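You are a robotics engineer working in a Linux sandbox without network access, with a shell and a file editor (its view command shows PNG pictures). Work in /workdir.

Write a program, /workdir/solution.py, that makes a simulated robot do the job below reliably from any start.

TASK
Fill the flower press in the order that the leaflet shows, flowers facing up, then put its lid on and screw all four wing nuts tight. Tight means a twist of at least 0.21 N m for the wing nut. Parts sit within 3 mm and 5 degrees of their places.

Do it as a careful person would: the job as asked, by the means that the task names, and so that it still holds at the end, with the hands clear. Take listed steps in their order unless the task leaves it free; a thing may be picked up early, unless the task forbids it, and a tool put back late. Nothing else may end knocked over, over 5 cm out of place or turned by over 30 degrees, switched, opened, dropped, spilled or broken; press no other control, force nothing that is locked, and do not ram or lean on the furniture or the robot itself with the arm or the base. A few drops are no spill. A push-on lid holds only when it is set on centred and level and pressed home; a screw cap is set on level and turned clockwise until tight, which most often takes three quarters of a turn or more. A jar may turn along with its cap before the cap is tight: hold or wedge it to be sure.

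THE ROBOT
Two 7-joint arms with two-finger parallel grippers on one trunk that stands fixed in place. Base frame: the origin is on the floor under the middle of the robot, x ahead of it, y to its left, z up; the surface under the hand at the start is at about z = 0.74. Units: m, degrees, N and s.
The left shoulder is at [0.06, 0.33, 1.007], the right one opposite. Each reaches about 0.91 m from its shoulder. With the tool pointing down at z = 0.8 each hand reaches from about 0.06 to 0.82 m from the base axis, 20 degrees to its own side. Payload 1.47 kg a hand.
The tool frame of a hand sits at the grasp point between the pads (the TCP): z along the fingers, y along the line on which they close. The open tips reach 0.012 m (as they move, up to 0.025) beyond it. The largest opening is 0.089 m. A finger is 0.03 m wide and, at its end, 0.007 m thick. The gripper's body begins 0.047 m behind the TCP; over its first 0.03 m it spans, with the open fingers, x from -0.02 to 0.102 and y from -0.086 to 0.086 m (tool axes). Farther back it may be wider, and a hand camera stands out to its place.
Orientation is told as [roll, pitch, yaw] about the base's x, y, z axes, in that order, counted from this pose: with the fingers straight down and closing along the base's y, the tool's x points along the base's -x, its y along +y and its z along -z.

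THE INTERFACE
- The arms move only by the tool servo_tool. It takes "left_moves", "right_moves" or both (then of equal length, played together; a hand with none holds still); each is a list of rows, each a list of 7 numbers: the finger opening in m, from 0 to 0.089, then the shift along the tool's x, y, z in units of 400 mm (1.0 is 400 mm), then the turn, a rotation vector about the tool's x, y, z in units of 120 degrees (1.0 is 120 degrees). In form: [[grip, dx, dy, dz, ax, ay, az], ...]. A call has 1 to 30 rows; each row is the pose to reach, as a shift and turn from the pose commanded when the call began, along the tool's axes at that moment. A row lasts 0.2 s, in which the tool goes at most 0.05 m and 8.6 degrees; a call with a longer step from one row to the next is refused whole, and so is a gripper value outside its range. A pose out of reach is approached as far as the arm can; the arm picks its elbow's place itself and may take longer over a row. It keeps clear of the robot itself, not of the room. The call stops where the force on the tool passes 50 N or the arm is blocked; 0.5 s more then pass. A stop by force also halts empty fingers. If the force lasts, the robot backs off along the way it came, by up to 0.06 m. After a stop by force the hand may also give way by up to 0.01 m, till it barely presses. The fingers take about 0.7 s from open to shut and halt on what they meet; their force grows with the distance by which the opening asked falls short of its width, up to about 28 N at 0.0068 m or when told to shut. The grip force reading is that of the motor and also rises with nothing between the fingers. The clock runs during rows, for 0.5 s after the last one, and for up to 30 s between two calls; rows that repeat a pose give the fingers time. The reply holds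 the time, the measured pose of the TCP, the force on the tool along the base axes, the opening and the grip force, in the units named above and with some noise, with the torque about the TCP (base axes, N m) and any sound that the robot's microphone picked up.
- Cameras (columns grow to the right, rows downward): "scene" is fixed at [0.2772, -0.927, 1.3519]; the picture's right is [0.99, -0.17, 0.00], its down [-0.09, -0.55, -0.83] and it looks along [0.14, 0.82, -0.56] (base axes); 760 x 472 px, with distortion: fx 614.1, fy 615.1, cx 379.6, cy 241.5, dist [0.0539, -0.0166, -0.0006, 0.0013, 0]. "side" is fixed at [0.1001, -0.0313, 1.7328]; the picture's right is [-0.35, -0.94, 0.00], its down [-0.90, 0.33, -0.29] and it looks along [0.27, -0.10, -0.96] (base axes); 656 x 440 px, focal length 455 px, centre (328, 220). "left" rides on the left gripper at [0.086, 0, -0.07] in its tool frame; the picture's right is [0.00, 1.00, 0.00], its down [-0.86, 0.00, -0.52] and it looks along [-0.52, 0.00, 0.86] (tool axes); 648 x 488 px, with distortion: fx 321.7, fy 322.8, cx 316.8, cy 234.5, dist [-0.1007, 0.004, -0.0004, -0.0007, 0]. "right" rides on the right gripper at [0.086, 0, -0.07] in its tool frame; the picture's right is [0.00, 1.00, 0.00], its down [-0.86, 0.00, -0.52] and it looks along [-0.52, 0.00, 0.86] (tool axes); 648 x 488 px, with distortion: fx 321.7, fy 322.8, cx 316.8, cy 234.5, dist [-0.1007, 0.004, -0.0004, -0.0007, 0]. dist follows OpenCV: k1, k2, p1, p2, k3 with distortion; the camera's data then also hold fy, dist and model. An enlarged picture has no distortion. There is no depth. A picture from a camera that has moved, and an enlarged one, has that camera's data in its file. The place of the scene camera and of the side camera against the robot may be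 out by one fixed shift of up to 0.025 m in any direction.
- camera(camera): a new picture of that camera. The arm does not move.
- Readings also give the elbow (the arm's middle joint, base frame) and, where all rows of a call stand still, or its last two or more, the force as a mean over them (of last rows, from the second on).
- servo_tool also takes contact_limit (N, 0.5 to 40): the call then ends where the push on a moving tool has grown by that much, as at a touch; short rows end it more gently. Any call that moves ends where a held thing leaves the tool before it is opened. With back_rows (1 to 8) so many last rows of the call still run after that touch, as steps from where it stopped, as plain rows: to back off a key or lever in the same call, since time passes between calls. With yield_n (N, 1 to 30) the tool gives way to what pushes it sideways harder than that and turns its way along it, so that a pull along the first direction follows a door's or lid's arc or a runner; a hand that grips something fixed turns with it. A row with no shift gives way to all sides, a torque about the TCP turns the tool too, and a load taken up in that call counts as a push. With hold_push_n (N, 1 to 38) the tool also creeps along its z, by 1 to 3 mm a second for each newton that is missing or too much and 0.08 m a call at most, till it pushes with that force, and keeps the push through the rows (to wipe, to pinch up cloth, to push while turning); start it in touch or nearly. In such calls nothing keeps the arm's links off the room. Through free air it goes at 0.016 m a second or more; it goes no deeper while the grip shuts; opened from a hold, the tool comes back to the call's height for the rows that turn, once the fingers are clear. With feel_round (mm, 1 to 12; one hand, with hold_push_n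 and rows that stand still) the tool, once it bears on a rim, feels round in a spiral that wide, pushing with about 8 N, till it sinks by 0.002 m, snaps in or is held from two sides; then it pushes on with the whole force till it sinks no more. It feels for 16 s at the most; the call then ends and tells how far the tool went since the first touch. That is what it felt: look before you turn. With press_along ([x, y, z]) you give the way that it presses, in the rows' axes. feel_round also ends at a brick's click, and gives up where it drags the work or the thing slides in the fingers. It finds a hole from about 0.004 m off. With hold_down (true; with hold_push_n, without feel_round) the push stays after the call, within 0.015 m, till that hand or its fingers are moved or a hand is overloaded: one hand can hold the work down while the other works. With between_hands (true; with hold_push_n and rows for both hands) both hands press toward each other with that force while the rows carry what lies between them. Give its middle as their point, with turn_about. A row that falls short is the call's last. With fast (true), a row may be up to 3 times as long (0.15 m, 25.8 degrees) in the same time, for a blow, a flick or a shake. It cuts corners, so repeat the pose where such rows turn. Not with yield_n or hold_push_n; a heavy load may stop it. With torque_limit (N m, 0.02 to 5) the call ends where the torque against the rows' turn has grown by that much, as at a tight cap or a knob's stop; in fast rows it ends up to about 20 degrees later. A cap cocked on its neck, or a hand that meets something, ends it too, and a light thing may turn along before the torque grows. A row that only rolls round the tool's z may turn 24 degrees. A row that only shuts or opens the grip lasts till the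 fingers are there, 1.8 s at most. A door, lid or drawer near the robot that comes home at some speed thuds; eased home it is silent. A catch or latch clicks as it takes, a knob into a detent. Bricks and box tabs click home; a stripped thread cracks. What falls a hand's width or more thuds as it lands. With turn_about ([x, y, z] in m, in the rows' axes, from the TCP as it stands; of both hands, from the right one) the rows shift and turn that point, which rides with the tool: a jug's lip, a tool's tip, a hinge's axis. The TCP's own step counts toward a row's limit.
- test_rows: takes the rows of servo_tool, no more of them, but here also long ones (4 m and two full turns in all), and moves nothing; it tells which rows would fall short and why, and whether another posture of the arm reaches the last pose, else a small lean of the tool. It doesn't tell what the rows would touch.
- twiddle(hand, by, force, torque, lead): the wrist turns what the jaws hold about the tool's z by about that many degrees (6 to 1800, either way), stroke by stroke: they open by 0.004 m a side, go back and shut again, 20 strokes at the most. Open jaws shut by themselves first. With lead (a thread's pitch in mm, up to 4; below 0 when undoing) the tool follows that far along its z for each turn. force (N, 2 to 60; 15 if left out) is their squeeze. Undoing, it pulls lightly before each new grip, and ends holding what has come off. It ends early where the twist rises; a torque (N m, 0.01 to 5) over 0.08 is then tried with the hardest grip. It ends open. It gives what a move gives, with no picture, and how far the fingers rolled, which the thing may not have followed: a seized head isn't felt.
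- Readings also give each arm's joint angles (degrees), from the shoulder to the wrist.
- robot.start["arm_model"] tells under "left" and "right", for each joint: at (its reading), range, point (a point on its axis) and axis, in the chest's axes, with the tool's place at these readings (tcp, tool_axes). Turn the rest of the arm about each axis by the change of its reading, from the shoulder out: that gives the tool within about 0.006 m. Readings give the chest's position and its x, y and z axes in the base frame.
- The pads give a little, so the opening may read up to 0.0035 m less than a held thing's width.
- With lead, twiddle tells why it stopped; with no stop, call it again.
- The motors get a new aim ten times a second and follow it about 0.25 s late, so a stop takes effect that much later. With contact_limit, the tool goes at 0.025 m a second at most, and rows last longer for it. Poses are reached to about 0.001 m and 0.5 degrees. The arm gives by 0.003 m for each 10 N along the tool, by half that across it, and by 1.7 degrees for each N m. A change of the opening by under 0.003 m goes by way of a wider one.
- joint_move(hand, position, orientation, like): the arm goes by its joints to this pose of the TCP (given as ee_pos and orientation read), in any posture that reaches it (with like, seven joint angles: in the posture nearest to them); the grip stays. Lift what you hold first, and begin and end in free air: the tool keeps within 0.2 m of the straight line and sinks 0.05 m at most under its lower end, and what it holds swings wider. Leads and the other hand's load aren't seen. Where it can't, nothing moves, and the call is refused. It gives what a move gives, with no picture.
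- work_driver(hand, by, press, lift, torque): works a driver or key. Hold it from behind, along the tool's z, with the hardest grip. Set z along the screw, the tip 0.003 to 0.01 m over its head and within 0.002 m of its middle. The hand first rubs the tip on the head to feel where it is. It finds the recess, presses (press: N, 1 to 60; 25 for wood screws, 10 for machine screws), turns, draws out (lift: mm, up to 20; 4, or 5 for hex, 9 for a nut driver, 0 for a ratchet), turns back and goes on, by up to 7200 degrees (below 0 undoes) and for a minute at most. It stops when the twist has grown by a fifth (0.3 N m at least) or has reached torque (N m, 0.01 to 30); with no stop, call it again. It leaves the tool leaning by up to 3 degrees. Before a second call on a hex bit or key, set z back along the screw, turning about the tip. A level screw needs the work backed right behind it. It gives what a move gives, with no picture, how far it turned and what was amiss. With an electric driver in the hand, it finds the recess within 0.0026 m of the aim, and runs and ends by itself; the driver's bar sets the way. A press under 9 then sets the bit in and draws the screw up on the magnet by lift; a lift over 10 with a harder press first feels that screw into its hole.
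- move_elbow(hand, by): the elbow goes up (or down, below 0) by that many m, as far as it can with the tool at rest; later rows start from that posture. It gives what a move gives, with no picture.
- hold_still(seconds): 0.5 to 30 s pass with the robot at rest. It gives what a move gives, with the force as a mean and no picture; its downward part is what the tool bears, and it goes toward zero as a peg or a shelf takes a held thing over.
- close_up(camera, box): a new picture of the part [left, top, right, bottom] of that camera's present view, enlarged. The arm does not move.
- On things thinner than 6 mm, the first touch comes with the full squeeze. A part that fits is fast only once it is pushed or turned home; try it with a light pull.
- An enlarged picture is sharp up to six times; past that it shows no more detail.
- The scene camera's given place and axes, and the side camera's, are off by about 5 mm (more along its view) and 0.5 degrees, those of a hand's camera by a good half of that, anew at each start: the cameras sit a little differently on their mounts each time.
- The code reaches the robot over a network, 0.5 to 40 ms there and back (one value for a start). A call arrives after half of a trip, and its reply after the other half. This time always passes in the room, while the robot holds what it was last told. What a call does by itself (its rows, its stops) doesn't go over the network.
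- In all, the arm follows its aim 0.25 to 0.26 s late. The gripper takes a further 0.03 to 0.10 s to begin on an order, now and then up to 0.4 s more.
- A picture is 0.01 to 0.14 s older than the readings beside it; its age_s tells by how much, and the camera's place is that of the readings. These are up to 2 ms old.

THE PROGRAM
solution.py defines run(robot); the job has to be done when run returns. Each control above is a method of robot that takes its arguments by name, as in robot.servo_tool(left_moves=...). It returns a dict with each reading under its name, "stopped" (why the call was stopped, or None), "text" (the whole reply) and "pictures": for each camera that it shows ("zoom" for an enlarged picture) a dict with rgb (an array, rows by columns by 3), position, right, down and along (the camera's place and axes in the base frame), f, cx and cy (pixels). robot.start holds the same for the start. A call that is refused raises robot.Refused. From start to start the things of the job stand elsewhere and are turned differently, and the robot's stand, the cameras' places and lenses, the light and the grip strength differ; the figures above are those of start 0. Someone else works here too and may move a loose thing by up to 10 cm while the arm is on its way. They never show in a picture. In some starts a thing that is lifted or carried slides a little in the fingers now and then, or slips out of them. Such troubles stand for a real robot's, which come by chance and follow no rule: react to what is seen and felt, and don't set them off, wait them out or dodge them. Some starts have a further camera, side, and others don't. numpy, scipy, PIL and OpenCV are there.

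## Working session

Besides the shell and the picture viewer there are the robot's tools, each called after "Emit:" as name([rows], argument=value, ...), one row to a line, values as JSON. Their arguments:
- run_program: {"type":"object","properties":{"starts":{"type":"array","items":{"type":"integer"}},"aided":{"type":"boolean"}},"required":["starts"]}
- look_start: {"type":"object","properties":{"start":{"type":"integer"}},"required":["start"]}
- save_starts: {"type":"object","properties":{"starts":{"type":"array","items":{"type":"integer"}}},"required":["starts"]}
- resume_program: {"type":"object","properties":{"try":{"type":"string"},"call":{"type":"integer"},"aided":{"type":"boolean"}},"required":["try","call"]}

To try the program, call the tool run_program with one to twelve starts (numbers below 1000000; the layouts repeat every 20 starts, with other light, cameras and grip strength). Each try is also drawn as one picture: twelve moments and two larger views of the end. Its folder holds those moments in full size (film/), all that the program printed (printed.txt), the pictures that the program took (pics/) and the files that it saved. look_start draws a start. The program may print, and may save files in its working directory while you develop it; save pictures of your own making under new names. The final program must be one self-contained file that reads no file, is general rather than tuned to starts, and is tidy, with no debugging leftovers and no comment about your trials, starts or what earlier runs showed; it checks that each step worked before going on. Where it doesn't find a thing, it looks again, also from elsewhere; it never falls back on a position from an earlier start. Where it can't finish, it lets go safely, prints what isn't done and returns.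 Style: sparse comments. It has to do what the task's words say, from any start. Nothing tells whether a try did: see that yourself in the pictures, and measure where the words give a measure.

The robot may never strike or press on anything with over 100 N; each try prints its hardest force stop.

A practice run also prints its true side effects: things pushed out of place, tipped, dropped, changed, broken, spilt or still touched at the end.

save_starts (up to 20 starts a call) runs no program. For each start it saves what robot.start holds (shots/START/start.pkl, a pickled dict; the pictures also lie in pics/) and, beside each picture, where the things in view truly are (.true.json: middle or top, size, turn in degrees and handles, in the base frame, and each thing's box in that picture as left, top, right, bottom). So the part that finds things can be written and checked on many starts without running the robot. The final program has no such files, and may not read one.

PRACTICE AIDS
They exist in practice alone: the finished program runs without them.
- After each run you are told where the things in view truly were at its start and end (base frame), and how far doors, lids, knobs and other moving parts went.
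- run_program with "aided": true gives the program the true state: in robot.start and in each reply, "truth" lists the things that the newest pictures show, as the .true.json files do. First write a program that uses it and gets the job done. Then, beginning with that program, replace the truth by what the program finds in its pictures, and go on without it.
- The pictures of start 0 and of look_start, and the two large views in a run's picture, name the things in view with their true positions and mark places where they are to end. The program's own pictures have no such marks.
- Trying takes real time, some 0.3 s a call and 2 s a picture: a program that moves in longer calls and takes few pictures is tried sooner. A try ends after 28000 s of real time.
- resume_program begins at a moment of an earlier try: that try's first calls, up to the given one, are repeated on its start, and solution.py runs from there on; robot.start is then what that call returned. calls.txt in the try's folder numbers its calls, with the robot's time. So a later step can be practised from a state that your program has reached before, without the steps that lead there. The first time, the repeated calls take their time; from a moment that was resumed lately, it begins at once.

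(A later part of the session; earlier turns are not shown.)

```bash
cd /workdir; cat src/a_core.py
```

```text
"""Fill a flower press as its leaflet shows, put its lid on and tighten the four wing nuts."""
import contextlib
import functools
import itertools

import cv2
import numpy as np
from scipy import ndimage
from scipy.optimize import least_squares, minimize
from scipy.spatial.transform import Rotation

X, Y, Z = np.eye(3)
DOWN = np.diag([-1.0, 1.0, -1.0])

# The robot
OPEN = 0.089
TIP, FINGER = 0.0242, 0.0067
WRIST = 0.247
REACH = 0.695
HIGH = 1.02
LENS = np.array([0.086, 0.0, -0.07])
SIGHT = np.array([-0.342, 0.0, 0.940])

# The kit
TABLE = 0.74
BOARD = 0.008
PLATE, PLATE_HALF = 0.009, 0.066
BOLT_AT, BOLT_HEIGHT = 0.053, 0.031
SHEET_HALF, CHAMFER = 0.06, 0.02
CARD, BLOTTER = 0.003, 0.002
PITCH, TORQUE = 0.001, 0.32
SLOT, RATE = 0.008, 22.5
CORNERS = (-1, -1), (1, 1), (1, -1), (-1, 1)


class Trouble(Exception):
    """A step did not work."""


def vec(*values):
    return np.array(values, float)


def unit(v):
    return v / np.linalg.norm(v)


def rot(axis, degrees):
    return Rotation.from_rotvec(np.radians(degrees) * unit(axis)).as_matrix()


def turn_of(R):
    return np.degrees(Rotation.from_matrix(R).as_rotvec())


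def heading(v):
    return np.degrees(np.arctan2(v[1], v[0]))


def wrap(angle, period=360):
    return (angle + period / 2) % period - period / 2


def swing(a, b):
    """The least rotation that takes direction a to direction b."""
    axis = np.cross(a, b)
    if np.linalg.norm(axis) < 1e-9:
        return np.eye(3)
    return rot(axis, np.degrees(np.arctan2(np.linalg.norm(axis), a @ b)))


def tilt(pose):
    return np.degrees(np.arccos(np.clip(pose.R[2, 2], -1, 1)))


def down(yaw):
    return rot(Z, yaw) @ DOWN


class Pose:
    def __init__(self, p=(0, 0, 0), R=np.eye(3)):
        self.p, self.R = np.array(p, float), np.array(R, float)

    def __matmul__(self, other):
        if isinstance(other, Pose):
            return Pose(self @ other.p, self.R @ other.R)
        return other @ self.R.T + self.p

    def __add__(self, shift):
        return Pose(self.p + shift, self.R)

    def inverse(self):
        return Pose(-self.R.T @ self.p, self.R.T)

    def slid(self, x, y, degrees=0.0, z=0.0):
        """The pose after a shift along its own axes and a turn about its own z."""
        return self @ Pose((x, y, z), rot(Z, degrees))

    @property
    def yaw(self):
        return heading(self.R[:, 0])


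class View:
    """A picture with the pose of its camera."""

    def __init__(self, picture, correction=Pose(), balance=1.0):
        self.rgb = cv2.GaussianBlur((picture["rgb"] * balance).astype(np.float32), (0, 0), 0.7)
        axes = np.array([picture["right"], picture["down"], picture["along"]]).T
        self.given = Pose(picture["position"], Rotation.from_matrix(axes).as_matrix())
        self.camera = self.given @ correction
        self.focal = vec(picture["f"], picture.get("fy", picture["f"]))
        self.centre = vec(picture["cx"], picture["cy"])
        self.dist = picture.get("dist", np.zeros(5))

    def project(self, points, camera=None):
        local = (camera or self.camera).inverse() @ points
        x, y = np.moveaxis(local[..., :2] / np.maximum(local[..., 2:], 1e-3), -1, 0)
        k1, k2, p1, p2, k3 = self.dist
        r2 = np.minimum(x * x + y * y, 2.5)
        k = 1 + r2 * (k1 + r2 * (k2 + r2 * k3))
        bent = [x * k + 2 * p1 * x * y + p2 * (r2 + 2 * x * x), y * k + p1 * (r2 + 2 * y * y) + 2 * p2 * x * y]
        return np.stack(bent, -1) * self.focal + self.centre

    def sample(self, pixels):
        """Colours at these pixels, NaN outside the picture."""
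        return cv2.remap(self.rgb, pixels.astype(np.float32), None, cv2.INTER_LINEAR, borderValue=(np.nan,) * 3)

    def flat(self, plane, half, step):
        """The picture redrawn on a plane (rows along its x, columns along its y), with the points drawn."""
        a, b = (np.arange(-h, h + step / 2, step) for h in half)
        points = plane @ np.stack(np.meshgrid(a, b, [0.0], indexing="ij"), -1)[:, :, 0]
        return self.sample(self.project(points)), points


class Arm:
    def __init__(self, robot, name):
        self.robot, self.name = robot, name
        self.side = 1 if name == "left" else -1
        self.shoulder = np.array(robot.start["chest position"]) + vec(0.06, 0.33 * self.side, 0)
        self.correction, self.balance, self.bias, self.base = Pose(), 1.0, np.zeros(3), None
        self.read(robot.start)
        self.aim, self.opening = self.pose, OPEN

    def read(self, reply):
        R = Rotation.from_euler("xyz", reply[self.name + "_orientation"], degrees=True).as_matrix()
        self.pose = Pose(reply[self.name + "_ee_pos"] + self.bias, R @ DOWN)
        self.width = reply[self.name + "_width"]
        self.force = np.array(reply[self.name + "_ft_force"])
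        self.moment = np.array(reply[self.name + "_moment"])
        joints = reply[self.name + "_joint angles"]
        self.last_joint, self.wound = joints[6], abs(joints[0]) > 90 or abs(joints[4]) > 135 or joints[5] < 0
        self.stopped = reply["stopped"]

    def stretch(self, pose):
        return np.linalg.norm(pose @ (-WRIST * Z) - self.shoulder)

    def twist(self, pose, last_joint=0.0):
        """The yaw of a tool pose, counted so that the last joint stands nearest to this angle."""
        yaw = heading((swing(pose.R[:, 2], -Z) @ pose.R @ DOWN)[:, 0])
        middle = heading(pose @ (-WRIST * Z) - self.shoulder) + (180 + last_joint) * self.side
        return middle + wrap(yaw - middle)

    def reaches(self, pose):
        wrist = pose @ (-WRIST * Z) - self.shoulder
        last_joint = self.twist(pose) - heading(wrist) - 180 * self.side
        clear = wrist[0] > 0.13 and min(np.hypot(wrist[0], wrist[1] + y) for y in (0, 0.66 * self.side)) > 0.2
        return self.stretch(pose) < REACH and clear and abs(last_joint) < 165

    def within_reach(self, pose):
        """The pose, drawn toward the shoulder as far as need be."""
        return pose + max(0, self.stretch(pose) - REACH) * unit(self.shoulder - pose @ (-WRIST * Z))

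    def arrived(self, distance, degrees):
        error = self.aim.inverse() @ self.pose
        return np.linalg.norm(error.p) < distance and np.linalg.norm(turn_of(error.R)) < degrees

    def wait(self, seconds):
        self.read(self.robot.hold_still(seconds=seconds))

    def play(self, steps, **limits):
        """Run through (pose, opening) steps; False if a call was stopped."""
        while steps:
            back, rows, last = self.aim.inverse(), [], np.zeros(3)
            for pose, opening in steps[:30]:
                step = back @ pose
                turn = turn_of(step.R)
                if np.linalg.norm(turn - last) > 90:
                    turn -= 360 * unit(turn)
                rows.append([float(v) for v in (opening, *step.p / 0.4, *turn / 120)])
                last = turn
            (self.aim, self.opening), steps = steps[len(rows) - 1], steps[len(rows):]
            self.read(self.robot.servo_tool(**{self.name + "_moves": rows}, **limits))
            if not self.stopped and not self.arrived(0.003, 2):
                self.wait(1.5)
            if self.stopped or not self.arrived(0.012, 4):
                self.aim = self.pose
                return False
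            # Rows count from the commanded pose, which is only known through the measured one.
            error, trust = self.aim.inverse() @ self.pose, 0.2 if self.arrived(0.0025, 2) else 0.9
            self.aim = self.aim @ Pose(trust * error.p, Rotation.from_rotvec(0.6 * turn_of(error.R), True).as_matrix())
        return True

    @staticmethod
    def line(start, goal, turn, step):
        def between(k):
            z = unit(start.R[:, 2] * (1 - k) + goal.R[:, 2] * k)
            return Pose(start.p + (goal.p - start.p) * k, swing(-Z, z) @ down(turn[0] + (turn[1] - turn[0]) * k))

        count = max(1, int(np.ceil(np.linalg.norm(goal.p - start.p) / step)))
        while True:
            poses = [between(k) for k in np.linspace(0, 1, count + 1)]
            largest = max(np.linalg.norm(turn_of(a.R.T @ b.R)) for a, b in zip(poses, poses[1:]))
            if largest < 8.4:
                return poses[1:]
            count = max(count + 1, int(count * largest / 8.4))

    def way(self, goals, step):
        poses, yaw = [self.aim], self.twist(self.aim, self.last_joint)
        for goal in goals:
            turn = self.twist(goal) - yaw
            turn = wrap(turn) if abs(wrap(turn)) < 6 else turn
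            poses += self.line(poses[-1], goal, (yaw, yaw + turn), step)
            yaw += turn
        return poses[1:]

    def attempt(self, *goals, opening=None, step=0.048, rest=0, **limits):
        opening, poses = self.opening if opening is None else opening, self.way(goals, step)
        return self.play([(pose, opening) for pose in poses + poses[-1:] * rest], **limits)

    def move(self, *goals, **options):
        if not self.attempt(*goals, **options):
            raise self.failure()

    def failure(self):
        return Trouble(f"the {self.name} arm did not get through: {self.stopped or 'out of reach'}")

    def settle(self, goal, within=0.0007, tries=5, **options):
        """Go to a pose and aim anew until the hand is measured to be there."""
        self.move(goal, rest=1, **options)
        for _ in range(tries):
            miss = self.pose.p - goal.p
            if np.linalg.norm(miss * (1, 1, 0.6)) < within:
                break
            again = Pose(self.aim.p - 0.5 * miss, goal.R)
            self.move(again + 0.002 * Z, again, rest=1)

    def touch(self, depth, force=3, step=0.001):
        """Go down until something is met; False if nothing is."""
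        self.attempt(self.aim + -depth * Z, step=step, contact_limit=force)
        return bool(self.stopped)

    def press(self, force, steps=None, **limits):
        """Push lightly along the tool, standing still or through these steps."""
        self.play(steps or [(self.aim, self.opening)] * 6, hold_push_n=force, **limits)
        self.aim = self.pose

    def grip(self, opening):
        self.play([(self.aim, opening)])

    def check_grip(self, least, most):
        if not least < self.width < most:
            self.grip(min(most + 0.02, OPEN))
            raise Trouble(f"the {self.name} hand does not hold what it should")

    def high_way(self, goal, height):
        """Poses that lead to a goal with the TCP at this height or above, as far as the arm reaches."""
        return [self.within_reach(p + (height - p.p[2]) * Z) for p in (self.aim, goal) if p.p[2] < height - 0.005] + [goal]

    def travel(self, goal, height, **options):
        """Go to a pose by a high way; an arm that has wound itself up is unwound at the parking place."""
        if self.wound:
            self.park()
        if not self.attempt(*self.high_way(goal, height), **options):
            if self.stopped:
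                raise self.failure()
            self.park()
            self.move(*self.high_way(goal, height), **options)

    def viewpoint(self, target, eye, roll=None):
        """The tool pose that has the camera at eye, or as near as the arm reaches, looking at target.

        At roll 0 the camera is on the shoulder's side of the hand, at 180 on the far side."""
        while True:
            out = (eye - self.shoulder) * vec(1, 1, 0)
            turned = np.interp(np.linalg.norm(out), (0.3, 0.55), (60, 170)) if roll is None else roll
            R = down(heading(out) + self.side * turned)
            R = swing(R @ SIGHT, unit(target - eye)) @ R
            pose = Pose(eye - R @ LENS, R)
            if self.stretch(pose) < REACH:
                return pose
            eye = eye - 0.01 * unit(out)

    def picture(self, target=None, radius=None):
        """The whole view, or an enlarged one of the ball of this radius round the target."""
        if radius is None:
            reply = self.robot.camera(camera=self.name)
            self.lens = View(reply["pictures"][self.name])
            self.lens.camera = self.pose.inverse() @ self.lens.camera
            return View(reply["pictures"][self.name], self.correction, self.balance)
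        local = self.pose.inverse() @ target
        size = vec(*self.lens.rgb.shape[1::-1])
        half = np.minimum(self.lens.focal[0] * radius / np.linalg.norm(local - LENS) * vec(4 / 3, 1), size / 2 - 2)
        middle = np.clip(self.lens.project(local), half + 1, size - half - 1)
        box = [int(v) for v in (*(middle - half), *(middle + half))]
        reply = self.robot.close_up(camera=self.name, box=box)
        return View(reply["pictures"]["zoom"], self.correction, self.balance)

    def wake(self):
        """Take the hand to a known posture, and match its readings to the place given for its camera."""
        self.park()
        self.wait(0.5)
        self.bias = self.bias + self.picture().given.p - self.pose @ LENS

    def look(self, target, eye, radius=None, roll=None, height=0.93):
        self.travel(self.viewpoint(target, eye, roll), height, opening=OPEN, rest=2)
        return self.picture(target, radius)

    def fly(self, goal, posture):
        """Go through free air to a pose, by the joints if possible, so that the arm unwinds."""
        if self.aim.p[2] < HIGH - 0.02:
            self.attempt(self.within_reach(self.aim + (HIGH - self.aim.p[2]) * Z))
            if self.stopped or self.pose.p[2] < 0.9:
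                raise self.failure()
        angles = Rotation.from_matrix(goal.R @ DOWN).as_euler("xyz", degrees=True)
        try:
            self.read(self.robot.joint_move(hand=self.name, position=goal.p.tolist(), orientation=angles.tolist(),
                                            like=list(posture)))
            self.aim = goal if not self.stopped else self.pose
        except self.robot.Refused:
            self.move(goal)

    def park(self):
        place = Pose(self.shoulder + vec(0.34, 0.18 * self.side, 0.06), down(150 * self.side))
        if self.wound or np.linalg.norm(self.aim.p - place.p) > 0.01:
            self.attempt(*self.high_way(Pose(place.p, swing(self.aim.R[:, 2], -Z) @ self.aim.R), 0.98))
            if self.stopped:
                raise self.failure()
            self.fly(place, (-28, 0, 0, 110, 0, 70, -58))
```

```bash
cd /workdir; cat src/b_vision.py
```

```text
def outline(corners, z=0.0, piece=0.01, closed=True):
    """A counter-clockwise outline as short pieces: both ends and a point 1 m out from the middle."""
    points = [vec(x, y, z) for x, y in corners]
    pieces = []
    for a, b in zip(points, points[1:] + points[:1] * closed):
        marks = np.linspace(a, b, max(1, round(np.linalg.norm(b - a) / piece)) + 1)
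        pieces += [(p, q, (p + q) / 2 + unit(np.cross(b - a, Z))) for p, q in zip(marks, marks[1:])]
    return np.array(pieces)


def all_round(shape):
    return np.concatenate([shape @ rot(Z, 90 * k).T for k in range(4)])


def circle(x, y, radius, count=8):
    return [(x + radius * np.cos(a), y + radius * np.sin(a)) for a in np.arange(count) * 2 * np.pi / count]


def split(shape):
    middle = shape[:, :2].mean(1)
    return middle, shape[:, 2] - middle


FLAT = SHEET_HALF - CHAMFER
SHEET = all_round(outline([(SHEET_HALF, -FLAT), (SHEET_HALF, FLAT), (FLAT, SHEET_HALF)], closed=False))
TURNS = [Pose(R=rot(Z, turn)) for turn in (0, 90, -90, 180)]
OVER = Pose(R=rot(Y, 180))
STANDING = Pose((0, 0, SHEET_HALF), rot(Y, -90))
SIDES = all_round(outline([(PLATE_HALF, -0.035), (PLATE_HALF, 0.035)], closed=False))
STOPS = all_round(outline([(0.074, 0.045), (0.074, 0.074), (0.045, 0.074)], closed=False))
BASE = np.concatenate([SIDES, STOPS])
RIM = all_round(outline([(PLATE_HALF, -0.06), (PLATE_HALF, 0.06)], closed=False))
BOLT_TIP = outline(circle(0, 0, 0.002, 12))
BOLT_TIPS = all_round(BOLT_TIP + (BOLT_AT, BOLT_AT, BOLT_HEIGHT))
HOLES = all_round(outline(circle(BOLT_AT, BOLT_AT, 0.0042, 12)[::-1]))
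HELD_LID = np.concatenate([HOLES, RIM[np.abs(RIM[:, 0, 0]) > 0.065]])
BAR = outline([(0.009, -0.055), (0.009, 0.055), (-0.009, 0.055), (-0.009, -0.055)], 0.016)
WOOD, BROWN = vec(1.47, 1, 0.62), 0.16
FLOWERS = {"pansy": vec(0, -1, 1), "fern": vec(-1, 1, 0), "marigold": vec(1, 0, -1)}
FLOWER_CELLS = (0, 0), (44, -104), (44, 0)


def warmth(rgb):
    return (rgb[..., 0] - rgb[..., 2]) / (rgb[..., 0] + rgb[..., 2] + 20)


def wood_edge(inner, outer):
    return np.clip((warmth(inner) - warmth(outer)) / 0.3, -1, 1)


def any_edge(inner, outer):
    change = np.linalg.norm(inner - outer, axis=-1) / (np.linalg.norm(inner + outer, axis=-1) + 40)
    return change / (change + 0.03)


def brown_edge(inner, outer):
    return any_edge(inner, outer) * (warmth(inner) > BROWN)


def card_edge(inner, outer):
    """A brown edge whose inner side is plain, unlike wood."""
    return brown_edge(inner, outer) * (1 - any_edge(inner, np.roll(inner, 1, -2)))


def white_edge(inner, outer):
    return any_edge(inner, outer) * (np.abs(warmth(inner) - 0.04) < 0.13) * (inner[..., 1] > outer[..., 1])


def scan(view, pose, shape, spread, step, edge, count=1):
    """The best (score, pose) pairs on a grid of shifts and turns, by the contrast across an outline."""
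    middle, normal = split(shape)
    probes = np.stack([middle - 0.8 * step * normal, middle + 0.8 * step * normal])
    xs, ys, turns = (np.linspace(-s, s, 2 * int(np.ceil(s / d)) + 1)
                     for s, d in zip(spread, (step, step, np.degrees(step / 0.06))))
    scores = np.zeros((len(xs), len(ys), len(turns)))
    for (i, x), (k, turn) in itertools.product(enumerate(xs), enumerate(turns)):
        points = (pose.slid(x, 0, turn) @ probes)[:, None] + ys[:, None, None] * pose.R[:, 1]
        inner, outer = map(view.sample, view.project(points))
        scores[i, :, k] = np.nan_to_num(edge(inner, outer)).mean(1)
    found = []
    for _ in range(count):
        i, j, k = np.unravel_index(scores.argmax(), scores.shape)
        found.append((scores[i, j, k], pose.slid(xs[i], ys[j], turns[k])))
        scores[np.hypot(xs[:, None] - xs[i], ys - ys[j]) < 0.04] = -1
    return found


def trace(view, shape, reach):
    """Where the first sharp edge crosses each piece: which pieces have one, its pixel, its normal in m per pixel."""
    (middle, outward), ends = split(shape), view.project(shape[:, :2])
    tangent = ends[:, 1] - ends[:, 0]
    side = tangent[:, ::-1] * (1, -1) / np.linalg.norm(tangent, axis=1, keepdims=True)
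    side *= np.sign((side * (view.project(middle + 0.001 * outward) - view.project(middle))).sum(1, keepdims=True))
    scale = np.linalg.norm(middle - view.camera.p, axis=1, keepdims=True) / view.focal[0]
    across = np.linspace(-1, 1, 41) * np.maximum(reach / scale, 5)
    strips = np.linspace(ends[:, 0], ends[:, 1], 9)[1:-1, :, None] + across[..., None] * side[:, None]
    slope = np.linalg.norm(np.gradient(np.mean([view.sample(s) for s in strips], 0), axis=1), axis=-1)
    slope = ndimage.gaussian_filter1d(np.nan_to_num(slope), 1.5, axis=1)
    peaks = (slope == ndimage.maximum_filter1d(slope, 7, axis=1)) & (slope >= 0.4 * slope.max(1, keepdims=True))
    peak = peaks.argmax(1)
    height = slope[np.arange(len(peak)), peak]
    weight = np.maximum(slope - 0.7 * height[:, None], 0) * (np.abs(np.arange(41) - peak[:, None]) <= 6) + 1e-9
    seen = (peak > 2) & (peak < 38) & (height > 2 * np.percentile(slope, 25, 1)) & (slope.min(1) > 0)
    spot = ends.mean(1) + side * ((weight * across).sum(1) / weight.sum(1))[:, None]
    return seen, spot[seen], (side * scale)[seen]


def refine(views, pose, shape, reach, free=(0, 1, 5)):
    """The pose that lays an outline, slightly grown or shrunk, on the pictures' edges; the share that agrees."""
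    def moved(d):
        step = np.zeros(6)
        step[list(free)] = d[:-1]
        return pose @ Pose(step[:3] / 1000, Rotation.from_rotvec(step[3:], degrees=True).as_matrix())

    def misses(d):
        points = moved(d) @ (middle + outward * d[-1] / 1000)
        parts = [((view.project(points[seen]) - pixels) * normals).sum(1)
                 for view, (seen, pixels, normals) in zip(views, edges)]
        return np.append(1000 * np.concatenate(parts), 0.3 * len(views) * d[-1])

    middle, outward = split(shape)
    for width in (reach, 0.6 * reach):
        edges = [trace(view, pose @ shape, width) for view in views]
        scales = np.concatenate([np.linalg.norm(normals, axis=1) for _, _, normals in edges])
        if len(scales) < 8:
            return pose, 0.0
        rough = least_squares(misses, np.zeros(len(free) + 1), loss="soft_l1", f_scale=0.3)
        fit = least_squares(misses, rough.x, loss="cauchy", f_scale=0.2)
        pose = moved(fit.x)
    return pose, (np.abs(fit.fun[:-1]) < 1500 * scales).sum() / len(shape) / len(views)


def locate(view, guess, shape, shift, turn, step=0.001, edge=any_edge):
    pose = scan(view, guess, shape, (shift, shift, turn), step, edge)[0][1]
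    return refine([view], pose, shape, min(2.5 * step, 0.001 + step))


def hunt(views, shape, edge, area, spread, count, guess=None):
    """Plates that lie in this area at any slope, as (share of edges that agrees, pose), by a random search."""
    def frames(d):
        slope = Rotation.from_rotvec(d[:, 3:] * (1, 1, 0))
        return (slope * Rotation.from_rotvec(d[:, 3:] * Z)).as_matrix()

    def contrast(d, reach):
        probes = np.stack([middle - reach * normal, middle + reach * normal])[:, None] @ frames(d).transpose(0, 2, 1)
        return sum(np.nan_to_num(edge(*map(view.sample, view.project(probes + d[:, None, :3])))).mean(1) for view in views)

    middle, normal = split(shape[::2])
    random = np.random.default_rng(0)
    slope = random.normal(size=(count, 2)) * random.choice((0.2, 0.2, 0.6), (count, 1))
    height = 0.06 * np.sin(np.linalg.norm(slope, axis=1)) + random.uniform(-0.004, 0.018, count)
    places = np.c_[random.uniform(-1, 1, (count, 2)) * spread, height]
    d = np.c_[area @ places, slope, random.uniform(0, np.pi / 2, count)]
    scores = np.concatenate([contrast(part, 0.009) for part in np.array_split(d, count // 5000 + 1)])
    d = d[np.argsort(-scores)[:150]]
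    if guess:
        slope = swing(Z, guess.R[:, 2])
        d[-10:] = *guess.p, *np.radians(turn_of(slope)[:2]), np.radians(heading((slope.T @ guess.R)[:, 0]))
    for reach in np.geomspace(0.008, 0.0012, 20):
        steps = random.normal(size=(len(d), 24, 6)) * reach * (0.4, 0.4, 0.4, 8, 8, 6) * np.linspace(0, 1.5, 24)[:, None]
        scores = contrast((d[:, None] + steps).reshape(-1, 6), reach).reshape(len(d), -1)
        d = d + steps[np.arange(len(d)), scores.argmax(1)]
    found, d = [], d[np.argsort(-scores.max(1))]
    while len(d) and len(found) < 6:
        found.append(refine(views, Pose(d[0, :3], frames(d)[0]), shape, 0.0025, range(6))[::-1])
        d = d[np.abs((d - d[0])[:, :5] / (0.01, 0.01, 0.01, 0.15, 0.15)).max(1) > 1]
    found.sort(key=lambda pair: -pair[0])
    return [(agreed, pose) for k, (agreed, pose) in enumerate(found)
            if all(np.linalg.norm(pose.p - better.p) > 0.005 for _, better in found[:k])]


def follow_slide(view, tool, held, shape):
    """The pose in the hand of a thing that may have slid between the fingers; the share of edges that agrees."""
    pads = tool @ Pose(R=rot(X, 90))
    thing = pads.inverse() @ tool @ held
    shape = thing @ shape
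    shifted = refine([view], scan(view, pads, shape, (0.065, 0, 0), 0.001, any_edge)[0][1], shape, 0.002, [0])
    tipped = locate(view, scan(view, pads, shape, (0.065, 0.02, 20), 0.002, any_edge)[0][1], shape, 0.003, 3)
    slid, agreed = tipped if tipped[1] > shifted[1] + 0.1 else shifted
    return tool.inverse() @ slid @ thing, agreed


def find_base(view, area, spread):
    """The best match in this area for the top of the press's base, known by the stops at its corners; (score, pose)."""
    rough = [pose for _, pose in scan(view, area, BASE[::2], spread, 0.005, wood_edge, 4)]
    return max((scan(view, pose, BASE, (0.006, 0.006, 5), 0.002, wood_edge)[0] for pose in rough),
               key=lambda found: found[0])


def far_sides(view, base):
    """The top edges of the base that stand against the board in this view."""
    middle, normal = split(SIDES)
    return SIDES[((base.inverse() @ view.camera.p - middle) * normal).sum(1) < 0]


def calibrate(views, base, height_doubt):
    """The error of a hand camera's mount and the pose of the base, from views of the base."""
    def unpack(d):
        mount = Pose(d[:3] / 1000, Rotation.from_rotvec(d[3:6], degrees=True).as_matrix())
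        return mount, base.slid(d[6] / 1000, d[7] / 1000, d[8], d[9] / 1000), vec(1 + d[10] / 66, 1 + d[10] / 66, 1)

    def misses(d):
        mount, pose, size = unpack(d)
        parts = [((view.project(pose @ (middle * size), view.given @ mount) - pixels) * normals).sum(1)
                 for view, (middle, pixels, normals) in zip(views, edges)]
        miss = 1000 * np.concatenate(parts)
        doubt = d / (2, 2, 4, 0.2, 0.2, 0.2, 20, 20, 20, height_doubt, 0.3)
        return np.concatenate([miss / (1 + (miss / outlier) ** 2) ** 0.4, 0.25 * doubt])

    scans = [[scan(view, base + z * Z, BASE, (0.018, 0.018, 2), 0.0015, wood_edge)[0] for view in views]
             for z in np.linspace(-0.016, 0.016, 7)]
    poses = [pose for _, pose in max(scans, key=lambda found: sum(score for score, _ in found))]
    d = np.zeros(11)
    for reach, outlier in ((0.003, 3.0), (0.0015, 0.4)):
        edges = []
        for view, pose in zip(views, poses):
            sides = far_sides(view, pose)
            seen, pixels, normals = trace(view, pose @ sides, reach)
            edges.append((split(sides)[0][seen], pixels, normals))
        fit = least_squares(misses, d)
        d = fit.x
        mount, pose, _ = unpack(d)
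        poses = [pose] * len(views)
        for view in views:
            view.camera = view.given @ mount
    if (np.abs(fit.fun[:-11]) < 0.3).sum() < 12 * len(views):
        raise Trouble("the base of the press is not seen clearly")
    return mount, pose


def colour_balance(views, base):
    """The gains that give the wood of the base its usual colour."""
    wood = np.nanmedian([view.flat(base, (0.04, 0.04), 0.004)[0] for view in views], (0, 1, 2))
    return WOOD * wood[1] / wood


def read_leaflet(view, base):
    """The flowers in the order of the leaflet's steps."""
    slant = base @ Pose((0.29, 0, 0.116), rot(Y, -54) @ rot(Z, 180))
    page = np.nan_to_num(view.flat(slant, (0.19, 0.33), 0.002)[0])
    blooms = {}
    for name, tint in FLOWERS.items():
        colour = cv2.GaussianBlur((page @ tint).astype(np.float32), (0, 0), 2.5)
        around = np.max([ndimage.shift(colour, step, order=1, mode="nearest") for step in circle(0, 0, 11)[1:]], 0)
        blooms[name] = ndimage.maximum_filter(colour - around, 21) / max((colour - around).max(), 8)

    def match(order):
        cells = [ndimage.shift(blooms[name], np.negative(cell), order=0) for name, cell in zip(order, FLOWER_CELLS)]
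        return np.min(cells, 0).max()

    *_, second, best = sorted(itertools.permutations(FLOWERS), key=match)
    return best if match(best) > max(0.5, 1.3 * match(second)) else None


def kind_of(view, sheet):
    """What the upper face of a plate shows: "wood", "card", the name of a flower, or None."""
    face, _ = view.flat(sheet, (0.05, 0.05), 0.002)
    middle, border = face[8:-8, 8:-8], face[10:-10, [0, 1, -2, -1]].reshape(-1, 3)
    paper = np.nanmedian(border, 0)
    if warmth(paper) > BROWN:
        green = np.nan_to_num(middle[..., 1]) + 1
        return "card" if np.median(np.abs(green / cv2.GaussianBlur(green, (0, 0), 4) - 1)) < 0.029 else "wood"
    shade = np.nan_to_num(middle.reshape(-1, 3) / paper, nan=1)
    ink = shade[shade.min(1) < 0.7]
    if len(ink) < 0.2 * len(shade):
        return None
    pansy, fern, marigold = np.array(list(FLOWERS.values())) @ ink.T / (ink.sum(1) + 0.3)
    shares = {"pansy": np.mean(pansy > 0.1), "fern": 0.7 * np.mean(fern > 0.03),
              "marigold": np.mean((marigold > 0.15) & (fern < -0.05))}
    return max(shares, key=shares.get) if max(shares.values()) > 0.25 else None


def print_of(view, sheet):
    """The pattern on a sheet's face, in a form fit for comparing."""
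    face = np.nan_to_num(view.flat(sheet, (0.046, 0.046), 0.002)[0])
    ink = cv2.GaussianBlur(np.clip(face / (np.percentile(face, 85, (0, 1)) + 1), 0.3, 0.8), (0, 0), 1)
    return unit(ink - ink.mean((0, 1)) + 1e-9)


def find_sheets(view, area, spread):
    """The sheets that stand on edge in this area of the board: (kind, pose of the sheet)."""
    shape, sheets = STANDING @ SHEET, []
    for score, rough in scan(view, area, shape, spread, 0.003, any_edge, 6):
        foot, agreed = locate(view, rough, shape[shape[:, 0, 2] > 0.035], 0.004, 4)
        kind = kind_of(view, foot @ STANDING) if score > 0.6 and agreed > 0.7 else None
        if kind == "wood":
            kind = "card" if agreed > 0.78 else None
        if kind and all(np.linalg.norm((foot @ STANDING).p - other.p) > 0.04 for _, other in sheets):
            sheets.append((kind, foot @ STANDING))
    return sheets


def along_bar(views, lid):
    """The pose of the lid's top, turned so that its y runs along the bar."""
    return max((lid.slid(0, 0, turn) for turn in (0, 90)),
               key=lambda way: sum(scan(view, way, BAR, (0.003, 0.003, 0), 0.001, any_edge)[0][0] for view in views))


WING = vec((6, 1), (14, 8), (15, 10), (15, 14.8), (13.7, 16.6), (10.4, 17), (8, 15.5), (5.3, 8)) / 1000
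NUT = [np.array([(x, y, z) for x, y in circle(0, 0, 0.0063, 16) for z in (0, 0.0076)]),
       *(np.array([(side * u, y, v) for u, v in WING for y in (-0.0014, 0.0014)]) for side in (1, -1))]
HUB_MIDDLE, NUT_MIDDLE, WING_TIPS = vec(0, 0, 0.0038), vec(0, 0, 0.008), vec(0, 0, 0.0124)


def yellowness(rgb):
    return (rgb[..., 1] - rgb[..., 2]) / (np.abs(rgb[..., 0] - rgb[..., 2]) + 5)


def deep_brass(rgb):
    """How surely these colours are brass and not even wood, by their lack of blue."""
    return ndimage.grey_opening(np.nan_to_num(np.clip((0.54 - rgb[..., 2] / (rgb[..., 1] + 1)) / 0.08, 0, 1)), 5)


def any_brass(rgb):
    metal = np.clip((warmth(rgb) - 0.2) / 0.14, 0, 1) * np.clip((yellowness(rgb) - 0.43) / 0.07, 0, 1)
    bright = rgb[..., 1] - np.median(rgb[..., 1])
    glint = ((rgb[..., 1] > 235) & (bright > 40)) | ((yellowness(rgb) > 0.72) & (warmth(rgb) > 0.05) & (bright > 25))
    return np.maximum(metal, glint)


def distant_brass(rgb):
    glint = (yellowness(rgb) > 0.72) & (warmth(rgb) > 0.08)
    return np.maximum(np.clip((warmth(rgb) - 0.1) / 0.2, 0, 1) * np.clip((yellowness(rgb) - 0.46) / 0.08, 0, 1), glint)


def silhouette(view, parts, size):
    image = np.zeros(size, np.uint8)
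    for part in parts:
        pixels = np.clip((view.project(part) - 0.5) * 8, -1e5, 1e5).astype(np.int32)
        cv2.fillConvexPoly(image, cv2.convexHull(pixels), 255, cv2.LINE_AA, 4)
    return image.astype(np.float32) / 255


def nut_match(views, masks, pose, margin=13):
    """From 0 to 1, how well the brass in the pictures fills a nut's shape and ends at its border."""
    total = 0.0
    for view, mask in zip(views, masks):
        inside = silhouette(view, [pose @ part for part in NUT], mask.shape)
        border = cv2.dilate(inside, np.ones((margin, margin))) - inside
        total += (inside * mask).sum() / (inside.sum() + (border * mask).sum() + 1)
    return total / len(views)


def blob_middle(views, masks, near):
    """The point where the patches of brass nearest to a point meet in these views."""
    crosses, sides = [], []
    for view, mask in zip(views, masks):
        solid = ndimage.binary_opening(ndimage.binary_closing(mask > 0.7, iterations=3), iterations=3)
        _, _, stats, centres = cv2.connectedComponentsWithStats(solid.astype(np.uint8))
        longest, area = stats[:, 2:4].max(1), stats[:, 4]
        pixels = 2 * centres[(area > 200) & (area > 0.12 * longest ** 2) & (longest < 160)] + 0.5
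        if not len(pixels):
            return near
        pixel = pixels[np.linalg.norm(pixels - view.project(near), axis=1).argmin()]
        ray = unit(view.camera.R @ np.append((pixel - view.centre) / view.focal, 1))
        crosses.append(np.eye(3) - np.outer(ray, ray))
        sides.append(crosses[-1] @ view.camera.p)
    return np.linalg.solve(np.sum(crosses, 0), np.sum(sides, 0))


def fit_nut(views, near, brass):
    """The pose of a nut (origin under the hub, x along the wings) that lies near this point, and the match."""
    def pose_of(d):
        R = rot(Z, 5 * d[3]) @ rot(X, 5 * d[4]) @ rot(Y, 5 * d[5])
        return Pose(middle + d[:3] / 1000 - R @ NUT_MIDDLE, R)

    def improve(d, size, rounds):
        corners = d + size * np.vstack([np.zeros(6), np.eye(6)])
        fit = minimize(lambda d: -nut_match(views, masks, pose_of(d)), d, method="Nelder-Mead",
                       options={"initial_simplex": corners, "maxfev": rounds, "xatol": 0.05})
        return fit.fun, fit.x

    masks = [cv2.resize(brass(view.rgb), None, fx=0.5, fy=0.5, interpolation=cv2.INTER_AREA) for view in views]
    middle, results = blob_middle(views, masks, near), []
    for lean, span in ((0, 180), (90, 360), (119, 360)):
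        guesses = [vec(0, 0, 0, yaw / 5, lean / 5, 0) for yaw in range(0, span, 10)]
        results.append(improve(max(guesses, key=lambda d: nut_match(views, masks, pose_of(d))), 1.5, 250))
    pose = pose_of(improve(min(results, key=lambda result: result[0])[1], 0.8, 400)[1])
    return pose, nut_match(views, masks, pose, 37)


def brass_spots(view, plane, half, brass):
    """Small lone patches of brass on a plane, as (score, point)."""
    image, points = view.flat(plane, half, 0.001)
    distance = np.hypot(*np.mgrid[-24:25, -24:25])
    core, ring = (mask / mask.sum() for mask in (distance < 7.5, (distance > 17) & (distance < 24)))
    score = cv2.filter2D(np.nan_to_num(brass(image)), -1, core - 1.5 * ring, borderType=cv2.BORDER_CONSTANT)
    peaks = (score == ndimage.maximum_filter(score, 25)) & (score > 0.2)
    return list(zip(score[peaks], points[peaks]))


def warm_points(view, plane, half):
    """The points of a plane where brass or wood is seen."""
    image, points = view.flat(plane, half, 0.002)
    return points[warmth(image) > 0.28]


def clutter_round(view, plate, plane):
    """The points of a plane where brass or wood is seen beside a sheet."""
    points = warm_points(view, plane, (0.16, 0.16))
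    eye, local = plate.inverse() @ view.camera.p, plate.inverse() @ points
    x, y, _ = np.abs(eye + (local - eye) * eye[2] / (eye - local)[:, 2:]).T
    return points[(np.maximum(x, y) > SHEET_HALF + 0.003) | (x + y > SHEET_HALF + FLAT + 0.004)]


def nut_on_bolt(view, base, corner):
    """The heading of the wings of the nut on this bolt, or None if it bears no nut."""
    def colours(points):
        return np.nan_to_num(view.sample(view.project(bolt @ points)))

    def brass_at(points):
        rgb = colours(points)
        yellow = np.clip((yellowness(rgb) - yellowness(wood) - 0.02) / 0.08, 0, 1) * (warmth(rgb) > 0.15)
        return np.maximum(yellow, rgb[..., 1] > 1.2 * wood[1])

    bolt = base.slid(*np.multiply(corner, BOLT_AT), z=BOLT_HEIGHT)
    wood = np.percentile(colours(np.array([[(x, y, -0.007) for x, y in circle(0, 0, 0.0105, 36)]]))[0], 60, 0)
    if brass_at(np.array([[(x, y, 0.003) for x, y in circle(0, 0, 0.0052, 24)]])).mean() < 0.35:
        return None
    wings = np.array([(u, y, 0.011) for u in np.linspace(-0.014, 0.014, 15) for y in (-0.001, 0, 0.001) if abs(u) > 0.007])
    fill = brass_at(np.array([wings @ rot(Z, yaw).T for yaw in range(180)])).mean(1)
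    return base.yaw + ndimage.gaussian_filter1d(fill, 4, mode="wrap").argmax()
```

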